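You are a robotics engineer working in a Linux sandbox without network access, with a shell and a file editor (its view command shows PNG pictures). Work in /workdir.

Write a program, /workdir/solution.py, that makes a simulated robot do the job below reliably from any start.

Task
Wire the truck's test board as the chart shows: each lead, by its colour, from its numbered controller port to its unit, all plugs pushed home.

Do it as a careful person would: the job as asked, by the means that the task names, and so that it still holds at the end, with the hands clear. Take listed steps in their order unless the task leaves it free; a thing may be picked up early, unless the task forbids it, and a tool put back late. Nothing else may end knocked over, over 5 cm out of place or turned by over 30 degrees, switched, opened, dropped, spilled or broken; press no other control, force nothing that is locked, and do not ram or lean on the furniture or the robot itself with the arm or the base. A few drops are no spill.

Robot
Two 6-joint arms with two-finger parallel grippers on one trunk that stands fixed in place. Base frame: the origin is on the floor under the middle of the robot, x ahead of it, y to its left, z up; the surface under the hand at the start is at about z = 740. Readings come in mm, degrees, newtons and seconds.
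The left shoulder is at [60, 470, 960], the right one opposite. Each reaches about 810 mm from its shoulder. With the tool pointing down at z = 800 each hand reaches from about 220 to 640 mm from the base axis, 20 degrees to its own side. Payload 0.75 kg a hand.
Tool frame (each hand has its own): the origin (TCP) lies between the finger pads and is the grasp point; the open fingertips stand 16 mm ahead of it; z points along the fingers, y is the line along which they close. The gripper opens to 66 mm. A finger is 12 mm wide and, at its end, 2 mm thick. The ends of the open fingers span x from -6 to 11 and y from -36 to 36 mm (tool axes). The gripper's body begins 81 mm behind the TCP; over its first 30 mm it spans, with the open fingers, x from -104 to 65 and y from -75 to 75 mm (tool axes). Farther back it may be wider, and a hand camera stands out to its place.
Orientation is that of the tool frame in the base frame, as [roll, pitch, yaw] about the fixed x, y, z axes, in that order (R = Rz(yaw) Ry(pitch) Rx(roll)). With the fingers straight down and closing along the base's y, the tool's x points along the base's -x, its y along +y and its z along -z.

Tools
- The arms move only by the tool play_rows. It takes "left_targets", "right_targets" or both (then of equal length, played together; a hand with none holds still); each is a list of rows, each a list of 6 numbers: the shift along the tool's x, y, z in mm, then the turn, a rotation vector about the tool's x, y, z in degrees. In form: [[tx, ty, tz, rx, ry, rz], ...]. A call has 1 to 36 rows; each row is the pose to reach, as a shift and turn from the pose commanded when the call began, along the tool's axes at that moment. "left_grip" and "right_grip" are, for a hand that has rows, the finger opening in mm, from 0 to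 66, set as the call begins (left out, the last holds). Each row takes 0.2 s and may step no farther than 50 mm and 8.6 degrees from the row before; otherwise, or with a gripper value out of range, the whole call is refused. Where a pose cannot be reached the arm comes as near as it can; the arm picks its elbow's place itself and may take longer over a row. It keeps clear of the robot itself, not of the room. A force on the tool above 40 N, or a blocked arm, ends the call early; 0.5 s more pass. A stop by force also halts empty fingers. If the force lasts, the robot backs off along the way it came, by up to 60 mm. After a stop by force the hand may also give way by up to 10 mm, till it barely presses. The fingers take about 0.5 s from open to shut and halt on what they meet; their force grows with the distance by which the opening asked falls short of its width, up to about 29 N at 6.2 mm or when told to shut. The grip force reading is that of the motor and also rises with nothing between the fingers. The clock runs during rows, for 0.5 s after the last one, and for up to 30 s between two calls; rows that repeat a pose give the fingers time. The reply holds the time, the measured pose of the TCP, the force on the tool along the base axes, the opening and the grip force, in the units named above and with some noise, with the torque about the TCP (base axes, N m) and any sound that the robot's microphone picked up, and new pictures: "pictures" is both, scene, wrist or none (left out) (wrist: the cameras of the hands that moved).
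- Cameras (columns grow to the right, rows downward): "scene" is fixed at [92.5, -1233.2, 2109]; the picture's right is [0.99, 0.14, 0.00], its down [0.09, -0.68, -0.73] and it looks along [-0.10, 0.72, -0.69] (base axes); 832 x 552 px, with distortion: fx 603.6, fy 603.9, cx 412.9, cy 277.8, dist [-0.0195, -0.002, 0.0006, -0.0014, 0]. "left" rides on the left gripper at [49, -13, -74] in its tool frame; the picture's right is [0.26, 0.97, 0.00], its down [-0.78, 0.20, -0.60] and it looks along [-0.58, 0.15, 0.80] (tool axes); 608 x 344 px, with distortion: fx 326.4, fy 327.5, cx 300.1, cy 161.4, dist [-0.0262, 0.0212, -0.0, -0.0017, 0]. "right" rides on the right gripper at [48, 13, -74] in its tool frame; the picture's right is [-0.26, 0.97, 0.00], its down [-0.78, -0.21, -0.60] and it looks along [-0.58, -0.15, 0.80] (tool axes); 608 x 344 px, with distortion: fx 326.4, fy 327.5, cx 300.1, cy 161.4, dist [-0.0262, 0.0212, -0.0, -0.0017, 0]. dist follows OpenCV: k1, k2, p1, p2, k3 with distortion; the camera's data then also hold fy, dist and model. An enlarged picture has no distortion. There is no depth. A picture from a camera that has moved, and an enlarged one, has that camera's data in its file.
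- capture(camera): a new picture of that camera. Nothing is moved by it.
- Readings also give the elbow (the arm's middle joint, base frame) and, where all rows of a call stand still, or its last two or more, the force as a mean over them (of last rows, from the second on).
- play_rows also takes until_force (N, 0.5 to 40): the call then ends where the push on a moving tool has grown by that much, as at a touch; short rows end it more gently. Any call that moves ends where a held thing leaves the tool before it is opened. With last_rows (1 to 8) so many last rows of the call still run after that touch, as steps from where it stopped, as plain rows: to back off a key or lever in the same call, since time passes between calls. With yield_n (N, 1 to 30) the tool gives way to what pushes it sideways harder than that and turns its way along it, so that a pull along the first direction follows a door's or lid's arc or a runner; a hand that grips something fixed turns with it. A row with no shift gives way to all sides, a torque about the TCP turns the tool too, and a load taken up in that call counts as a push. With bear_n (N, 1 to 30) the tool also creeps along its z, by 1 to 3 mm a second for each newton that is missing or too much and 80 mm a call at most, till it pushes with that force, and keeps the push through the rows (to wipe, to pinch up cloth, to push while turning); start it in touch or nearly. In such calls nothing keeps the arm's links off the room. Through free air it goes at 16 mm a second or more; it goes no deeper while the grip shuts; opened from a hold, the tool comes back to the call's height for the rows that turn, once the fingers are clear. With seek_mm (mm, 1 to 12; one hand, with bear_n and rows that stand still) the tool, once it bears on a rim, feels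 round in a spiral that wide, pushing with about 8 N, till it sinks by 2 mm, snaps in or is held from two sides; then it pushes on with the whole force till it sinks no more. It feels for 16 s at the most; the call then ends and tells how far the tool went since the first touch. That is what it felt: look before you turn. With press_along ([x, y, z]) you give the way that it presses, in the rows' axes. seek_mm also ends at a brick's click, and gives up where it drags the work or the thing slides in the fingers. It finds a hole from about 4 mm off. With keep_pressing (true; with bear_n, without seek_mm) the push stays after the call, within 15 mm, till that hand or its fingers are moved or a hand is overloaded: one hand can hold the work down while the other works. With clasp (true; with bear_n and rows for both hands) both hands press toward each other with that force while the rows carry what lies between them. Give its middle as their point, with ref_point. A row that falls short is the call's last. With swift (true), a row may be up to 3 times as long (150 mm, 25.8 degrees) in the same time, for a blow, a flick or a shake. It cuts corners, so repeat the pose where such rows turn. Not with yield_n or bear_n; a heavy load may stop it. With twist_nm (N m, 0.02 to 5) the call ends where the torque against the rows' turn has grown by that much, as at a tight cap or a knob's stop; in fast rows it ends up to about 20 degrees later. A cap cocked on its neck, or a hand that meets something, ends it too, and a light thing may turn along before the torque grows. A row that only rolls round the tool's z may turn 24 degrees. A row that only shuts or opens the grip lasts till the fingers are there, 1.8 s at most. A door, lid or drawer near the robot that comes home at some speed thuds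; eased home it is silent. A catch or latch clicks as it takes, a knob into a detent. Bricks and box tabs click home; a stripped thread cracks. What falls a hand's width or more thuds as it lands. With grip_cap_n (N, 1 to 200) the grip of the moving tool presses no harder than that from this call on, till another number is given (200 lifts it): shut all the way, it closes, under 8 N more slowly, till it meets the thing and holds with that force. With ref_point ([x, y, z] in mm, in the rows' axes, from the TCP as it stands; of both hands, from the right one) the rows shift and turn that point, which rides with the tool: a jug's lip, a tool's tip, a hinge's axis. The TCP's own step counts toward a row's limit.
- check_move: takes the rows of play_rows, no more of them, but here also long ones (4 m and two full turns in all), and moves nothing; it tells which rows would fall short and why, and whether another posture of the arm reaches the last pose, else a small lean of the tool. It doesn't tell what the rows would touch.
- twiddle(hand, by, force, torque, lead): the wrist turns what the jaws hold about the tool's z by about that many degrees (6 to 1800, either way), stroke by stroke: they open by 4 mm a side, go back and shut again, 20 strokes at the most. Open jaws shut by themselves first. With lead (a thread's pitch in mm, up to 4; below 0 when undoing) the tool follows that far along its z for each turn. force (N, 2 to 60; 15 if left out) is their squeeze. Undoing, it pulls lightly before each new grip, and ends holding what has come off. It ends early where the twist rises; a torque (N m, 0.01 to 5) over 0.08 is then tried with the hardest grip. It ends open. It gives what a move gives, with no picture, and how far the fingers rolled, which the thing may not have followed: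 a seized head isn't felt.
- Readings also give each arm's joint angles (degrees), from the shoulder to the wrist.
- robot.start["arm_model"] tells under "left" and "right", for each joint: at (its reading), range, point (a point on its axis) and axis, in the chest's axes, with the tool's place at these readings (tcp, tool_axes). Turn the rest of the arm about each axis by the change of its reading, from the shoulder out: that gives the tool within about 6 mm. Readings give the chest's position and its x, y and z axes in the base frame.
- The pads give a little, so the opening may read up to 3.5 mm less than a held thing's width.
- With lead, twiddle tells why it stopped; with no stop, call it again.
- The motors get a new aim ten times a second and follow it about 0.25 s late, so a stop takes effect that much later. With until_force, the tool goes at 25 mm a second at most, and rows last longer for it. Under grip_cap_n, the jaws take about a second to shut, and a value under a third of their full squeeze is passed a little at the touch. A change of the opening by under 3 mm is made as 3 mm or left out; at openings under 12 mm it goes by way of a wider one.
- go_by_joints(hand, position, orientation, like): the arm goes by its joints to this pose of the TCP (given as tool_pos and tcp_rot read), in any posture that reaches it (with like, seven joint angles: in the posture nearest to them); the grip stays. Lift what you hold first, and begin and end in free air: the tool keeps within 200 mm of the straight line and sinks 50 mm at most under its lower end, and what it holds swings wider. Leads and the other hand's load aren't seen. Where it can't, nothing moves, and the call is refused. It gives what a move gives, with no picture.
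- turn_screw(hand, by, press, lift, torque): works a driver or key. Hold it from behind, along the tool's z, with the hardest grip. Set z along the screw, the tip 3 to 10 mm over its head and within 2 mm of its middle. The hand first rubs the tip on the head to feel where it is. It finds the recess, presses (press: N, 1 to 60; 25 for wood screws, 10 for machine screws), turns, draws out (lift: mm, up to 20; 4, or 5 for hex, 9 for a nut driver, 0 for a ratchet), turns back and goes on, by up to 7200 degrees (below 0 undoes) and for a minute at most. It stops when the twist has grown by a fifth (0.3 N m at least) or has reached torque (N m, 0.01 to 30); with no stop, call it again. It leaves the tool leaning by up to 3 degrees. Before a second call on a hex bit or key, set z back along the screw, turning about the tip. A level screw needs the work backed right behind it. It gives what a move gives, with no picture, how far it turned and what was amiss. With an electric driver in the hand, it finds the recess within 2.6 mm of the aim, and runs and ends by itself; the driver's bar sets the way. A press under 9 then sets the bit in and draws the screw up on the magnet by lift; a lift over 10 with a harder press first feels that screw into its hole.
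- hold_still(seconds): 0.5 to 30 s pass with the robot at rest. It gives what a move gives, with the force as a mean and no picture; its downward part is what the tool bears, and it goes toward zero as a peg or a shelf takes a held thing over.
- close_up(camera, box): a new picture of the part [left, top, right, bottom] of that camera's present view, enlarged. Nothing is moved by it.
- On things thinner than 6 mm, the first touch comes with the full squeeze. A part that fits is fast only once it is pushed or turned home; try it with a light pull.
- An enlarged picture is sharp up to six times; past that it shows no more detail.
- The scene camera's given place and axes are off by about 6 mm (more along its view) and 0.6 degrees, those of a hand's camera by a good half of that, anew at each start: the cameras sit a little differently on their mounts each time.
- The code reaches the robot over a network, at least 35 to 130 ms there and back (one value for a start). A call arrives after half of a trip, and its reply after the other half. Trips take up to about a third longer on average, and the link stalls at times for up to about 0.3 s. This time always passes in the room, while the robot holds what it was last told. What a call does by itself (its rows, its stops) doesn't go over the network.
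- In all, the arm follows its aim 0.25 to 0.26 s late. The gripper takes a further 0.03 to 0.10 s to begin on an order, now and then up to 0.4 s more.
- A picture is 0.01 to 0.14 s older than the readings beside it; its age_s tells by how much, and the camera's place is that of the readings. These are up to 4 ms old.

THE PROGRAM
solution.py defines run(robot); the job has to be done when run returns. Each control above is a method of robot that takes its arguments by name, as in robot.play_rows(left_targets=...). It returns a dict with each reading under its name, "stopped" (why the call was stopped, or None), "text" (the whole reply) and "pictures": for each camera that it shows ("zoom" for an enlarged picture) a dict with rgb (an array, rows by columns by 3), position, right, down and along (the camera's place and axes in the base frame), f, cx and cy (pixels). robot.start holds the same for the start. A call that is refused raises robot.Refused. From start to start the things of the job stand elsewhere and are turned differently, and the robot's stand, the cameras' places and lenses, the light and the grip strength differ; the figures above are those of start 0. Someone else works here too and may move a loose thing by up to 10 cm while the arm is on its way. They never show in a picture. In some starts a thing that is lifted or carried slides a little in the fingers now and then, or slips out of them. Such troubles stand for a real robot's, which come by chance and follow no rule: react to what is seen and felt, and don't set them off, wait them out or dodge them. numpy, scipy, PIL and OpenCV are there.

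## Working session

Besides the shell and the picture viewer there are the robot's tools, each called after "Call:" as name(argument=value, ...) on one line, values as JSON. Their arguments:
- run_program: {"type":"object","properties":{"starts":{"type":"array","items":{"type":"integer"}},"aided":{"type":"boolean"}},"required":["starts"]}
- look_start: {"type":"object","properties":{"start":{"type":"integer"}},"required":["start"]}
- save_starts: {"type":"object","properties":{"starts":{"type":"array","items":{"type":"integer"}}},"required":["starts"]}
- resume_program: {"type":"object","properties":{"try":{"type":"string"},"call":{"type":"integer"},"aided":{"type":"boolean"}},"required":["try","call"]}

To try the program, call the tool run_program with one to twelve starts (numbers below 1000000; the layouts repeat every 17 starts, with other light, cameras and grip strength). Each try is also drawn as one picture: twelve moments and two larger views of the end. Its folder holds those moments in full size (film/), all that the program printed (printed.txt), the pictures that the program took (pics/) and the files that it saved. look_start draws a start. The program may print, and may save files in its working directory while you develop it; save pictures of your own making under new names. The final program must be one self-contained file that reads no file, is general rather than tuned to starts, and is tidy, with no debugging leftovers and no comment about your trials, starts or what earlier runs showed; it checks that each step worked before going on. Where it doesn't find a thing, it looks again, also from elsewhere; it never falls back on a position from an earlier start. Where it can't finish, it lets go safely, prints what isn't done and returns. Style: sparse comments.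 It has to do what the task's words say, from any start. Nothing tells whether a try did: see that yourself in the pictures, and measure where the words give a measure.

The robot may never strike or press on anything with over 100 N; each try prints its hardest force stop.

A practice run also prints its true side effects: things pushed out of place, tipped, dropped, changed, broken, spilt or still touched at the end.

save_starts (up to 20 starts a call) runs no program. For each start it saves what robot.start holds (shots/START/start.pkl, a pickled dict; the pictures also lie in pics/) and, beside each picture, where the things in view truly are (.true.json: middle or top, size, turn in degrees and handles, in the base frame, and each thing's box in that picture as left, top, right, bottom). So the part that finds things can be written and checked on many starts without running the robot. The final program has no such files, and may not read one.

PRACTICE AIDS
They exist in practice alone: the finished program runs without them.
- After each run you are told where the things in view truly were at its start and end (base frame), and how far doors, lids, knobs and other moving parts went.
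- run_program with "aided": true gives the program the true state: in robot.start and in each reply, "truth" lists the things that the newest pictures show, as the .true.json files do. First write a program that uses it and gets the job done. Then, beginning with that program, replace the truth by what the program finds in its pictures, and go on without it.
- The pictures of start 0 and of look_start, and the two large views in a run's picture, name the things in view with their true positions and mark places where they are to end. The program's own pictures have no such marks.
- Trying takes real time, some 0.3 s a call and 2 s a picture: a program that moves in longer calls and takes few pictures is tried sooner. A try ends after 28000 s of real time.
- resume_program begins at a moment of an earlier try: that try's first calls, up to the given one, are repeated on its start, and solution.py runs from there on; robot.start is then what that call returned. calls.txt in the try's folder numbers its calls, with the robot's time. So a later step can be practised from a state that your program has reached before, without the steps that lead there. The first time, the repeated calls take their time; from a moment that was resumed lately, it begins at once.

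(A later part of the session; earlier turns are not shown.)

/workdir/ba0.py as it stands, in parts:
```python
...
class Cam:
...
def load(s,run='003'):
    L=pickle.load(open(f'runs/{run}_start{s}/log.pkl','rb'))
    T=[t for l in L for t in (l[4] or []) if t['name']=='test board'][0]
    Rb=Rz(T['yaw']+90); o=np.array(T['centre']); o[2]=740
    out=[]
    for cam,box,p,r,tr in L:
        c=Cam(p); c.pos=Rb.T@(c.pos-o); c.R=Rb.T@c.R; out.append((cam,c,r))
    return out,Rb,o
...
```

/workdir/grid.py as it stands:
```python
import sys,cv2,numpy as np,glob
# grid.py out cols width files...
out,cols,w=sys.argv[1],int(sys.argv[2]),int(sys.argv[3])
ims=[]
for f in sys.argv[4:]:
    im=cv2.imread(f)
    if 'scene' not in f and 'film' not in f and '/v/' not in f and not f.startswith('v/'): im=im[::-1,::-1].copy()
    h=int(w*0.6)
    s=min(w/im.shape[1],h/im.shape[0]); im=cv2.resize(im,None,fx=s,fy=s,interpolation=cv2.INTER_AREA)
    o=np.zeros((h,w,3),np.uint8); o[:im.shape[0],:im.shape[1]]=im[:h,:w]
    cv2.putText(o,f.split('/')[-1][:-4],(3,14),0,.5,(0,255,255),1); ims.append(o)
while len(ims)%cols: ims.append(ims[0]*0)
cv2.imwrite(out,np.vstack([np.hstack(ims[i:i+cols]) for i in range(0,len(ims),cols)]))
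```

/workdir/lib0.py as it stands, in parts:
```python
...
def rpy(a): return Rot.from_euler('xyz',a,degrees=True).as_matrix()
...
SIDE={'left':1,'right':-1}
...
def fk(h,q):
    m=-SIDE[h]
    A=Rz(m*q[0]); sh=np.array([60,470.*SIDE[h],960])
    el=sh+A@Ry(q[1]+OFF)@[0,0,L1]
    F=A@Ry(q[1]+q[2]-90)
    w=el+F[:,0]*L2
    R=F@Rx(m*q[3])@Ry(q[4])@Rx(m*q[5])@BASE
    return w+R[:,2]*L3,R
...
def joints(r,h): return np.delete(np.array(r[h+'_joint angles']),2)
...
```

View /workdir/v/a.png

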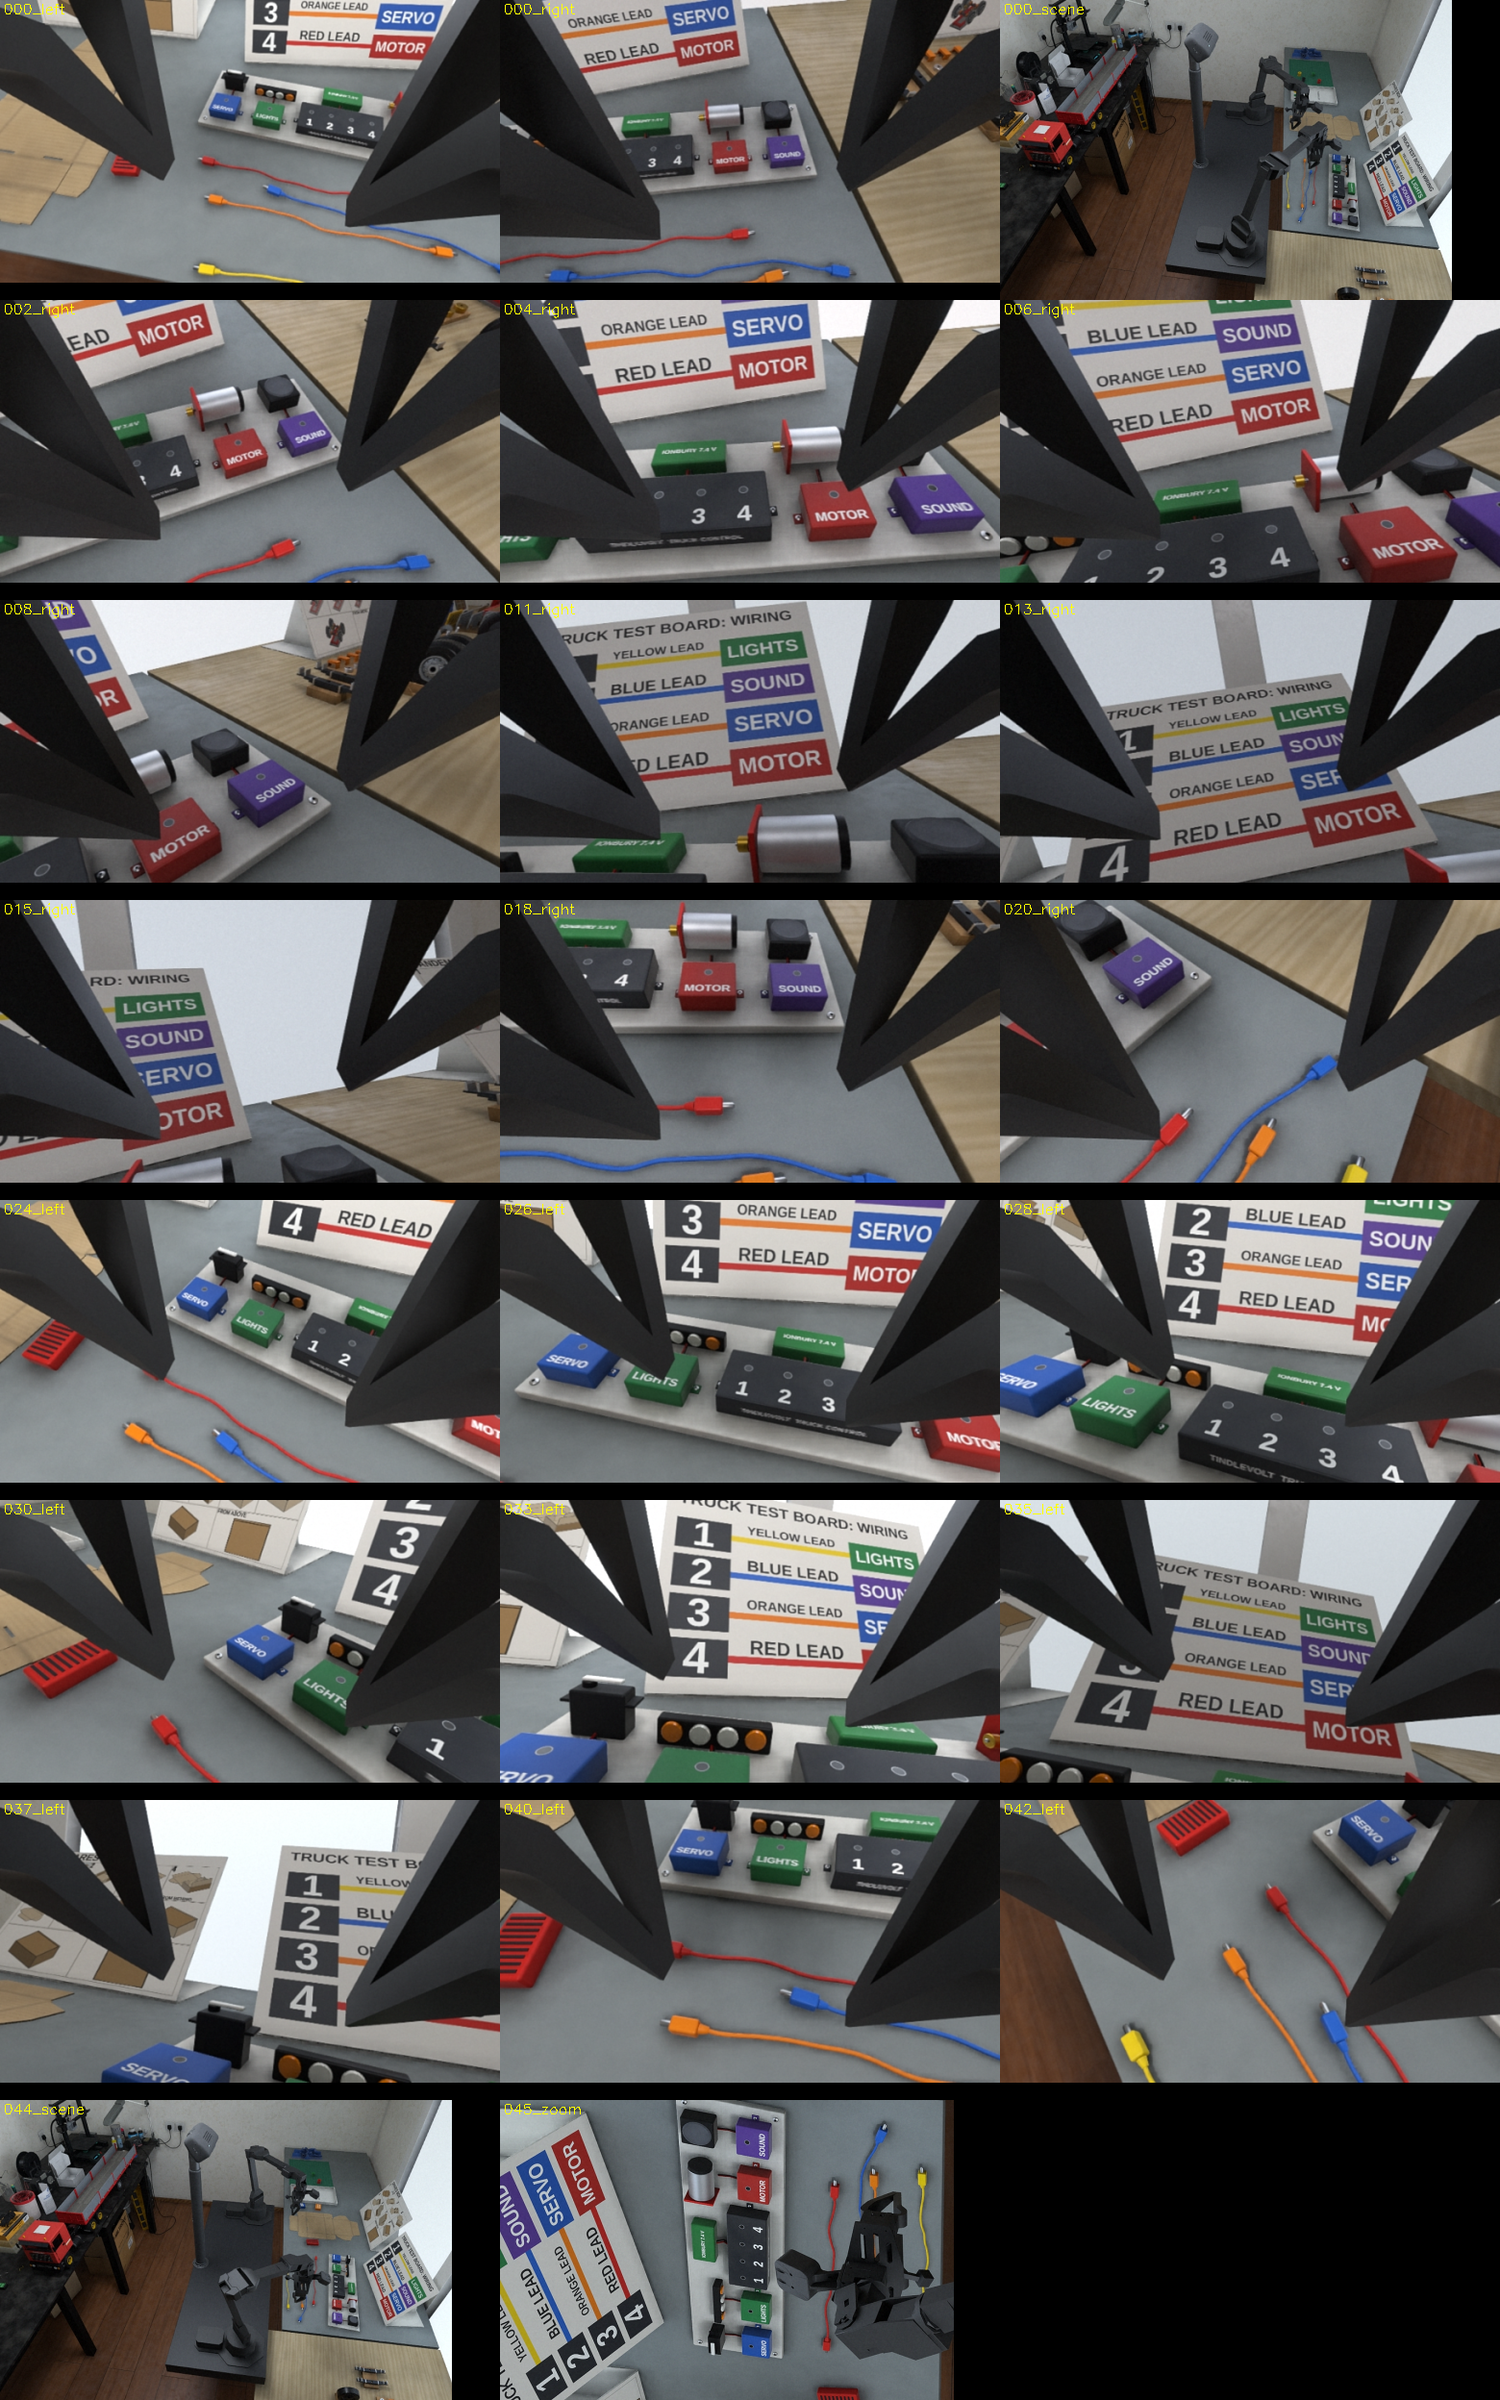

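```bash
cd /workdir && python grid.py v/b.png 3 520 runs/008_start0/pics/0{09,10,13,15,16,19,22,25,26,27,28}*.png runs/010_start0/pics/059_zoom.png; sed -n '/^def run/,$p' runs/010_start0/solution.py; sed -n '/^def run/,$p' runs/008_start0/solution.py
```

```text
def run(robot):
    b=Bot(robot); b.trace=[]
    A=Arm(b,'right',[-0.76,-0.05,-0.24,0.09,1.76,-2.72])
    A.cmd=np.array([47.80658021303601, 41.64701356320616, 101.65809325254017, -121.30414970726441, 37.90430567829039, 148.8650581492241])
    K=np.array([2,3.7,3.7,2,2.5,.4])
    def show(tag,r,pic=True):
        b.pic('left',[234,130,364,203]); T=[t for t in b.log[-1][4] if t['name']=='red plug' and t['centre'][2]>760]
        tau=jac('right',A.q).T@np.r_[r['right_ft_force'],r['right_moment']]
        print(tag,A.pose()[0],r.get('right_mean force'),[(t['centre'],t['tilt']) for t in T],'e',A.q-A.cmd,'tau',tau,r['text'].split('chest axes')[1].split('\n',1)[1:])
    try:
        p,R=A.pose()
        p=p+[-4,1,-4]
        r=A.settle(p,R,n=1,tol=.7); show('hover',r)
        lag=np.array([0,.25,.7,0,0,0])
        for dz,F in [(4,0),(8,2),(10,5),(11,8),(12,11),(13,14),(14,17),(14,20),(14,23),(14,26),(14,10)]:
            q=A.solve(p-[0,0,dz],R); c=q-lag-jac('right',q).T@[0,0,F,0,0,0]/K; r=A.play([(A.cmd+c)/2,c,c,c]); show(f'{dz} {F}',r)
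        r=b.call('play_rows',right_targets=[[0]*6]*3,right_grip=22); show('open',r)
    finally:
        b.save(); pickle.dump(b.trace,open('trace.pkl','wb'))
def run(robot):
    b=Bot(robot); b.trace=[]
    A=Arm(b,'right',[-0.76,-0.05,-0.24,0.09,1.76,-2.72]); Bm=Arm(b,'left',[-1.08,-0.6,1.23,2.57,-0.18,-5.29])
    try:
        P=np.array([411,-120,746.]); az=-97; phi=25
        R=tilted(az+180,-phi); p=P-R@[3,0,11]+[0,0,3]
        p2,R2=look([411,-120,770],-60,35,420,'left',-10); Bm.jump(Bm.solve(p2,R2))
        A.jump(A.solve(p+[0,0,60],R)); print(A.q)
        A.grip(30)
        A.settle(p+[0,0,25],R,n=1); b.pic('right')
        A.settle(p,R,n=2,tol=1.5); b.pic('right'); b.pic('left',[250,115,360,180])
        r=A.grip(0,5); print(r['right_finger_gap'],r['right_grasp_force']); b.pic('right')
        A.settle(p+[0,0,80],R,n=1); b.pic('right'); b.pic('left')
        Rb=Rz(-5); S=np.array([572,-1,740])+Rb@[-28,-130,34.5]
        R=tilted(10,90-phi); p=S+[0,0,20+15]-R@[3,0,11]
        q=A.solve(p+[-30,0,50],R); print(q)
        A.line([(p+[-30,0,50],R)]); b.pic('right'); A.line([(p,R)],size=8); A.settle(p,R,n=1); b.pic('right')
        p2,R2=look(S+[0,0,10],-65,30,280,'left'); Bm.jump(Bm.solve(p2,R2)); b.pic('left'); b.pic('left',[224,110,384,200])
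        u=project(robot.start['pictures']['scene'],S)[0]
        b.pic('scene',[u[0]-110,u[1]-80,u[0]+70,u[1]+40])
        print(S,truth(b.call('capture',camera='right'),'red plug'),A.cmd.tolist(),Bm.cmd.tolist())
    finally:
        b.save(); pickle.dump(b.trace,open('trace.pkl','wb'))
```

View /workdir/v/b.png

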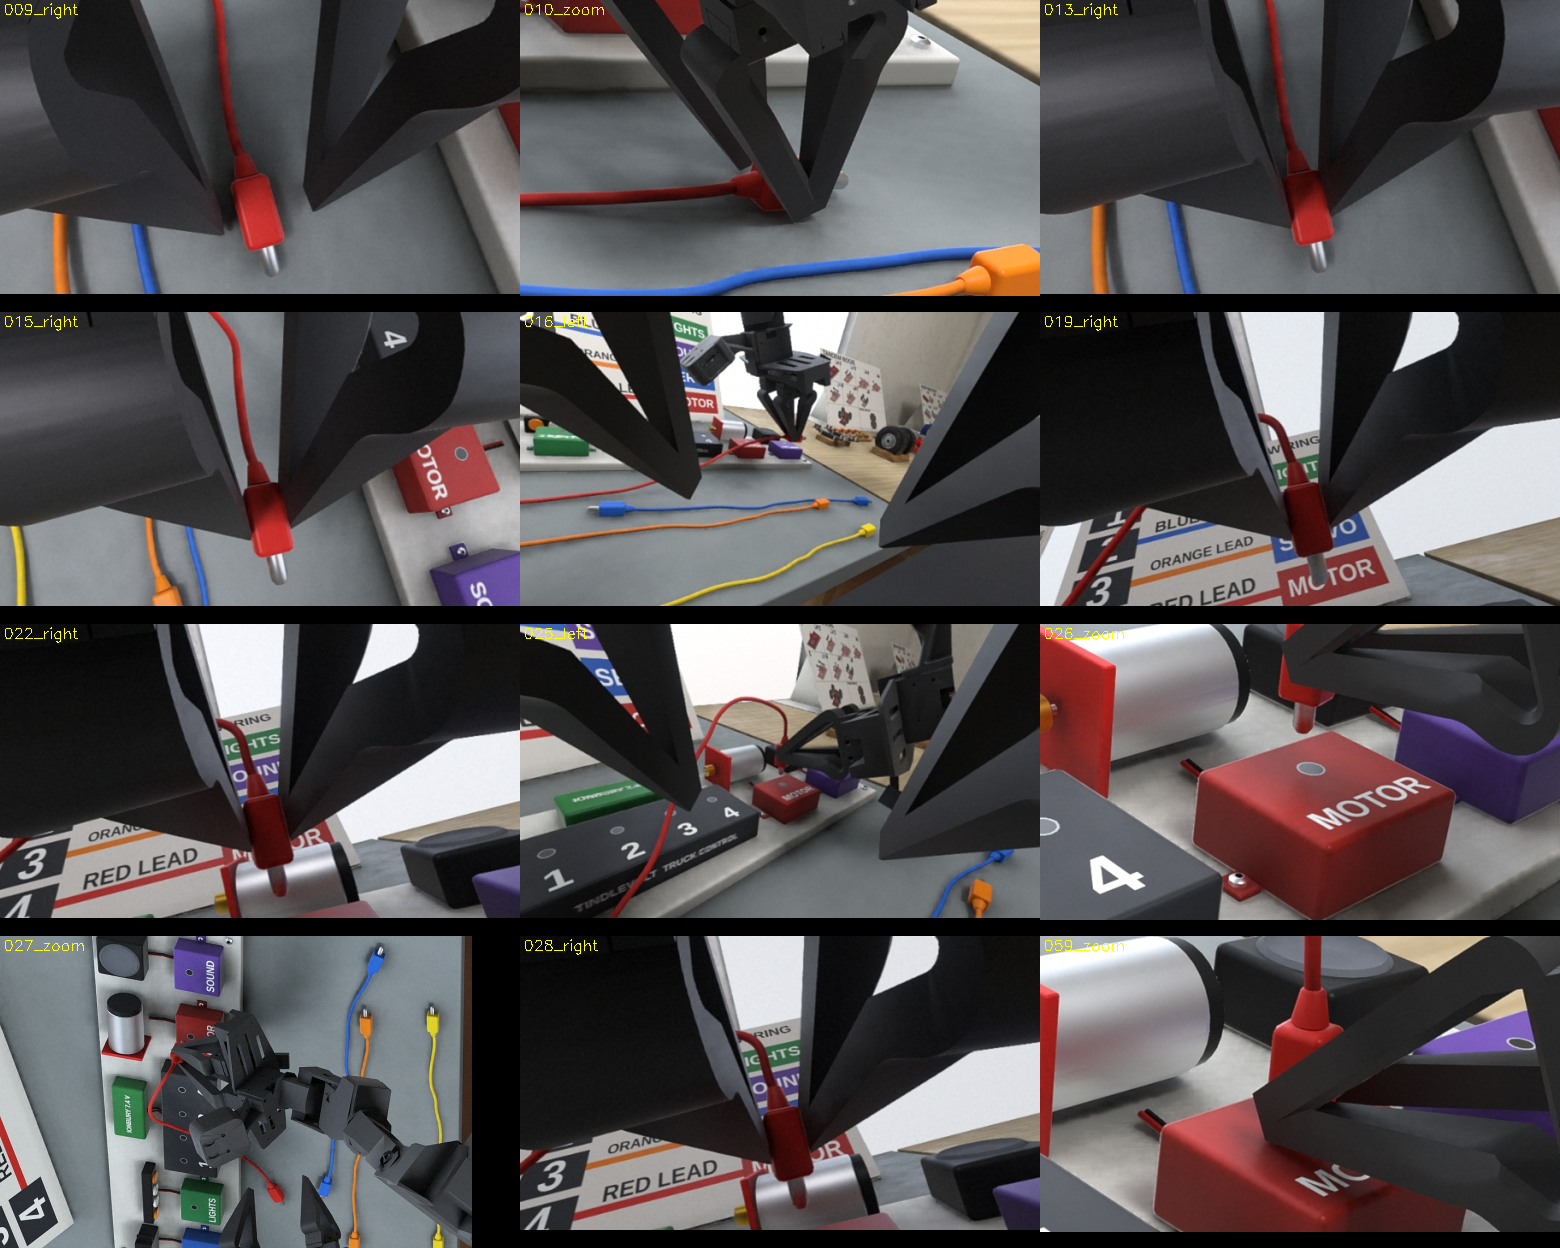

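```bash
cd /workdir && cat > t.py <<'E'
from ba0 import *
L=pickle.load(open('runs/011_start2/log.pkl','rb'))
ims=[]
for k in [0,1,2,3,5,8]:
    c=Cam(L[k][2]); im=(255*(c.rgb/255.)**.5).astype(np.uint8)[...,::-1]; ims.append(im)
    print(L[k][3][L[k][0]+'_finger_gap'],c.rgb.shape)
a=np.vstack([np.hstack(ims[i:i+2]) for i in (0,2,4)])
z=np.hstack([cv2.resize((255*(L[k][2]['rgb']/255.)**.6).astype(np.uint8)[...,::-1],(608,500)) for k in (11,13)])
print(L[11][2]['rgb'].shape)
cv2.imwrite('v/a.png',np.vstack([a,z]))
E
python t.py
```

```text
66.0 (344, 608, 3)
45.0 (344, 608, 3)
28.1 (344, 608, 3)
12.0 (344, 608, 3)
66.0 (344, 608, 3)
12.0 (344, 608, 3)
(346, 608, 3)
```

View /workdir/v/a.png

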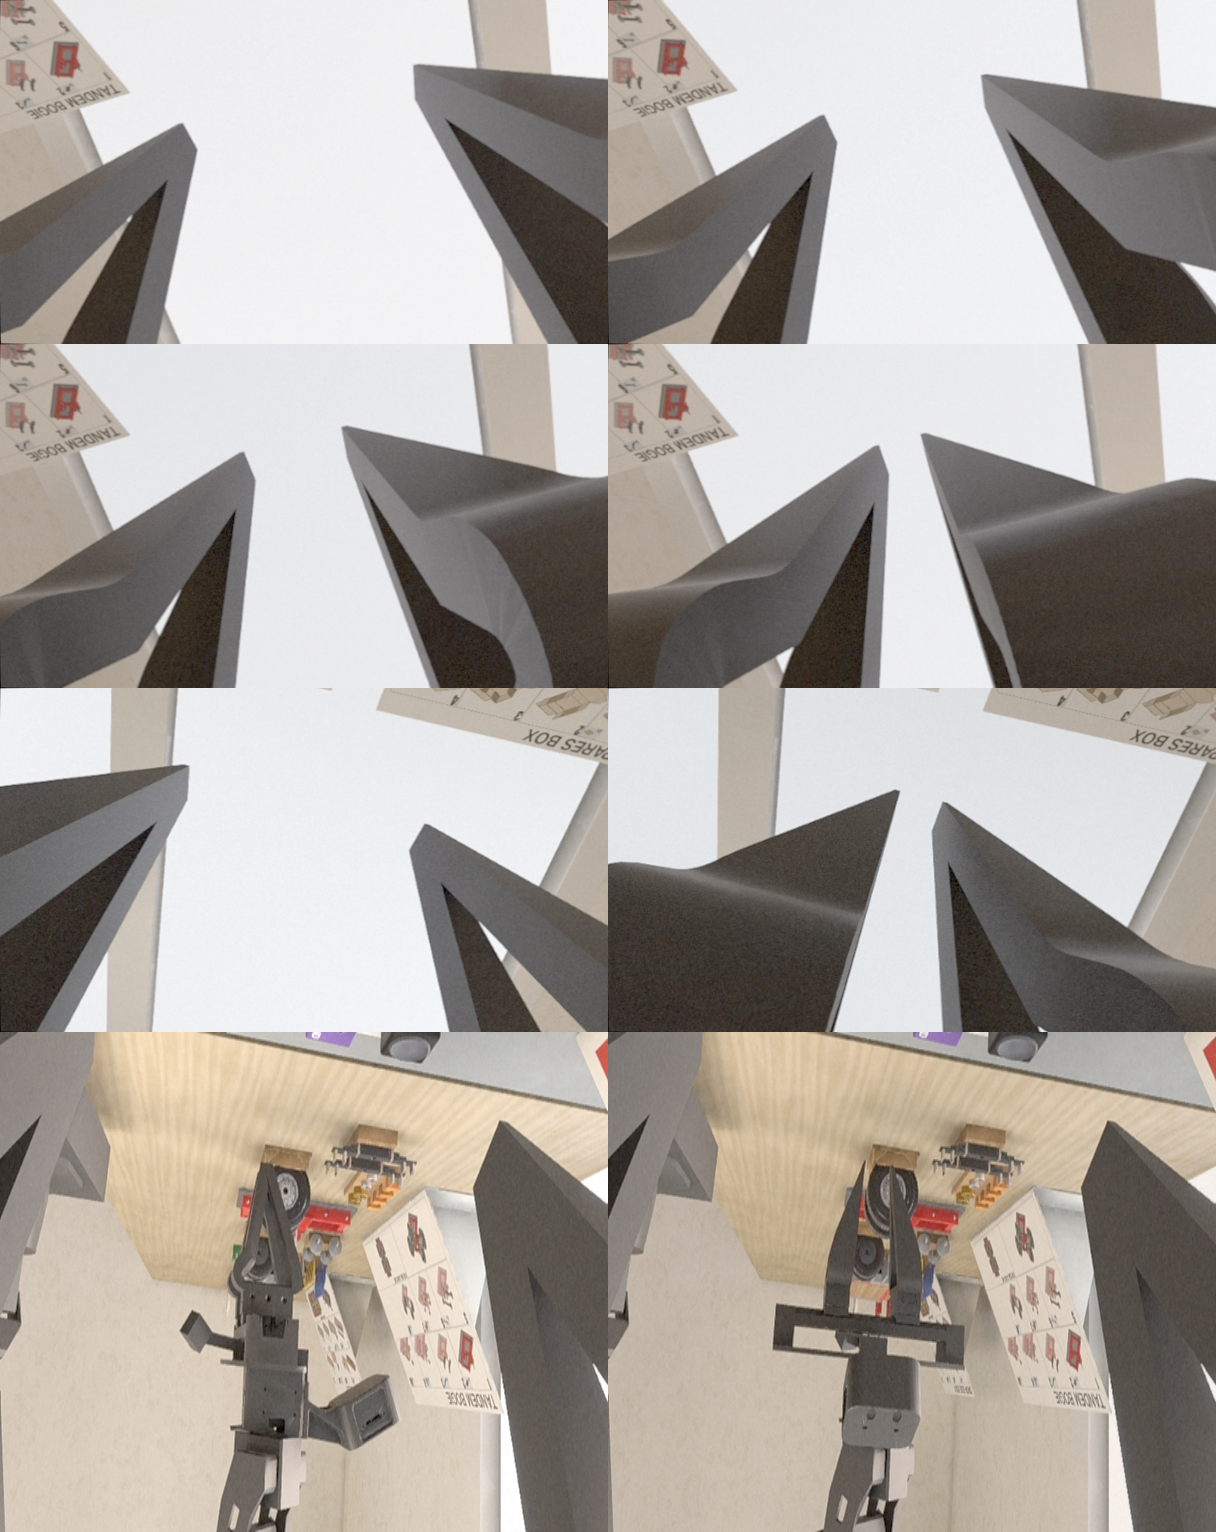

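```bash
cd /workdir && cat > t.py <<'E'
from lib0 import *
for s in range(17):
    r=pickle.load(open(f'shots/{s}/start.pkl','rb'))
    o=[]
    for h in SIDE:
        p,R=fk(h,joints(r,h)); p1,R1=np.array(r[h+'_tool_pos']),rpy(r[h+'_tcp_rot']); c=r['pictures'][h]
        o+=[(p-p1).round(1),(R1.T@(np.array(c['position'])-p1)).round(1),(R1.T@c['along']).round(3),round(c['f']),]
    print(s,r['chest position'],r['chest axes'][0],*o)
E
python t.py; python - <<'E'
import pickle
r=pickle.load(open('/workdir/shots/0/start.pkl','rb'))
print({k:v for k,v in r['pictures']['right'].items() if k!='rgb'})
E
```

```text
0 [0.1, -0.0, 960.1] [1.0, 0.0004, 0.0] [-0.  -0.   0.5] [ 49.  -12.9 -72.3] [-0.58  0.15  0.8 ] 326 [-0.2 -0.3  0.4] [ 48.4  13.7 -74. ] [-0.58 -0.15  0.8 ] 326
1 [0.0, 0.1, 960.0] [1.0, 0.0004, 0.0] [-0.1  0.1  0.2] [ 48.3 -12.8 -73. ] [-0.58  0.15  0.8 ] 326 [-0.  -0.3  0.2] [ 48.7  12.5 -73.9] [-0.58 -0.15  0.8 ] 326
2 [0.1, 0.1, 959.9] [1.0, 0.0004, 0.0] [-0.2 -0.4  0.3] [ 48.4 -13.4 -72.6] [-0.58  0.15  0.8 ] 326 [ 0.1 -0.2 -0.1] [ 48.9  13.  -73.9] [-0.58 -0.15  0.8 ] 326
3 [-0.1, -0.0, 960.1] [1.0, 0.0, 0.0] [-0.2  0.2  0.5] [ 48.7 -13.1 -72.8] [-0.57  0.15  0.8 ] 326 [-0.4  0.2  0.1] [ 49.3  12.9 -73.9] [-0.58 -0.15  0.8 ] 326
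4 [-0.1, -0.0, 960.1] [1.0, 0.0, 0.0] [0.  0.3 0.4] [ 48.3 -12.6 -72.7] [-0.58  0.15  0.8 ] 326 [-0.4  0.1  0. ] [ 48.3  12.5 -73.9] [-0.58 -0.15  0.8 ] 326
5 [0.1, -0.1, 960.1] [1.0, 0.0004, 0.0] [ 0.4 -0.  -0.5] [ 48.4 -13.  -72.7] [-0.58  0.15  0.8 ] 326 [-0.1 -0.5  0.1] [ 48.9  12.8 -73.9] [-0.58 -0.15  0.8 ] 326
6 [-0.2, 0.2, 959.9] [1.0, 0.0004, 0.0] [-0.1 -0.1  0.1] [ 48.9 -13.  -72.3] [-0.58  0.15  0.8 ] 326 [ 0.1 -0.  -0.3] [ 49.1  13.9 -73.8] [-0.58 -0.15  0.8 ] 326
7 [0.0, 0.1, 960.1] [1.0, 0.0004, 0.0] [-0.2 -0.1 -0.1] [ 48.9 -12.9 -72.7] [-0.58  0.15  0.8 ] 326 [ 0.  -0.2  0.4] [ 48.8  13.4 -73.8] [-0.58 -0.15  0.8 ] 326
8 [-0.2, 0.2, 959.9] [1.0, 0.0004, 0.0] [-0.1 -0.4 -0.1] [ 48.6 -12.6 -72.3] [-0.58  0.15  0.8 ] 326 [-0.1  0.   0.4] [ 48.   12.8 -73.8] [-0.58 -0.15  0.8 ] 326
9 [-0.3, 0.2, 959.9] [1.0, 0.0, 0.0] [-0.2 -0.1 -0. ] [ 48.4 -12.8 -72.9] [-0.58  0.15  0.8 ] 326 [ 0.2  0.3 -0. ] [ 48.5  12.6 -73.9] [-0.58 -0.15  0.8 ] 326
10 [-0.0, 0.1, 960.0] [1.0, 0.0, 0.0] [-0.1 -0.  -0.1] [ 48.5 -13.  -72.7] [-0.58  0.15  0.8 ] 326 [-0.1 -0.1 -0.2] [ 49.2  12.7 -73.9] [-0.58 -0.15  0.8 ] 326
11 [-0.1, 0.1, 959.9] [1.0, 0.0004, 0.0] [-0.2 -0.2  0.2] [ 48.4 -12.9 -72.3] [-0.58  0.15  0.8 ] 326 [ 0.1 -0.  -0.1] [ 48.6  12.3 -73.8] [-0.58 -0.15  0.8 ] 326
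12 [0.1, 0.1, 960.1] [1.0, 0.0004, 0.0] [-0.3 -0.2 -0.4] [ 48.9 -13.2 -72.3] [-0.58  0.15  0.8 ] 326 [ 0.  -0.2  0.1] [ 48.9  13.5 -73.6] [-0.58 -0.15  0.8 ] 326
13 [0.1, 0.1, 960.0] [1.0, 0.0004, 0.0] [-0.3 -0.3 -0. ] [ 48.7 -13.2 -72.5] [-0.58  0.15  0.8 ] 326 [ 0.2 -0.2  0.4] [ 49.2  12.9 -73.9] [-0.58 -0.15  0.8 ] 326
14 [-0.1, 0.1, 960.0] [1.0, 0.0, 0.0] [ 0.  -0.2  0.3] [ 48.5 -13.1 -72.6] [-0.58  0.15  0.8 ] 326 [-0.5  0.1 -0.1] [ 48.8  13.7 -73.8] [-0.58 -0.15  0.8 ] 326
15 [0.1, -0.1, 960.1] [1.0, 0.0004, 0.0] [-0.  -0.3 -0. ] [ 48.5 -12.5 -72.4] [-0.58  0.15  0.8 ] 326 [ 0.1 -0.2 -0.2] [ 48.3  12.3 -73.5] [-0.58 -0.15  0.8 ] 326
16 [-0.1, -0.0, 959.9] [1.0, 0.0004, 0.0] [-0.1 -0.3  0.6] [ 48.5 -12.9 -72.6] [-0.58  0.15  0.8 ] 326 [ 0.  -0.4  0.1] [ 49.   12.8 -73.8] [-0.58 -0.15  0.8 ] 326
{'position': array([ 290.8,  -90.6, 1109.4]), 'right': array([ 0.2536,  0.9673, -0.0105]), 'down': array([ 0.7804, -0.1982,  0.5932]), 'along': array([ 0.5716, -0.1587, -0.805 ]), 'f': 326.4, 'cx': 300.1, 'cy': 161.4, 'fy': 327.5, 'dist': array([-0.0262,  0.0212, -0.    , -0.0017,  0.    ]), 'model': 'radial', 'age_s': 0.042}
```

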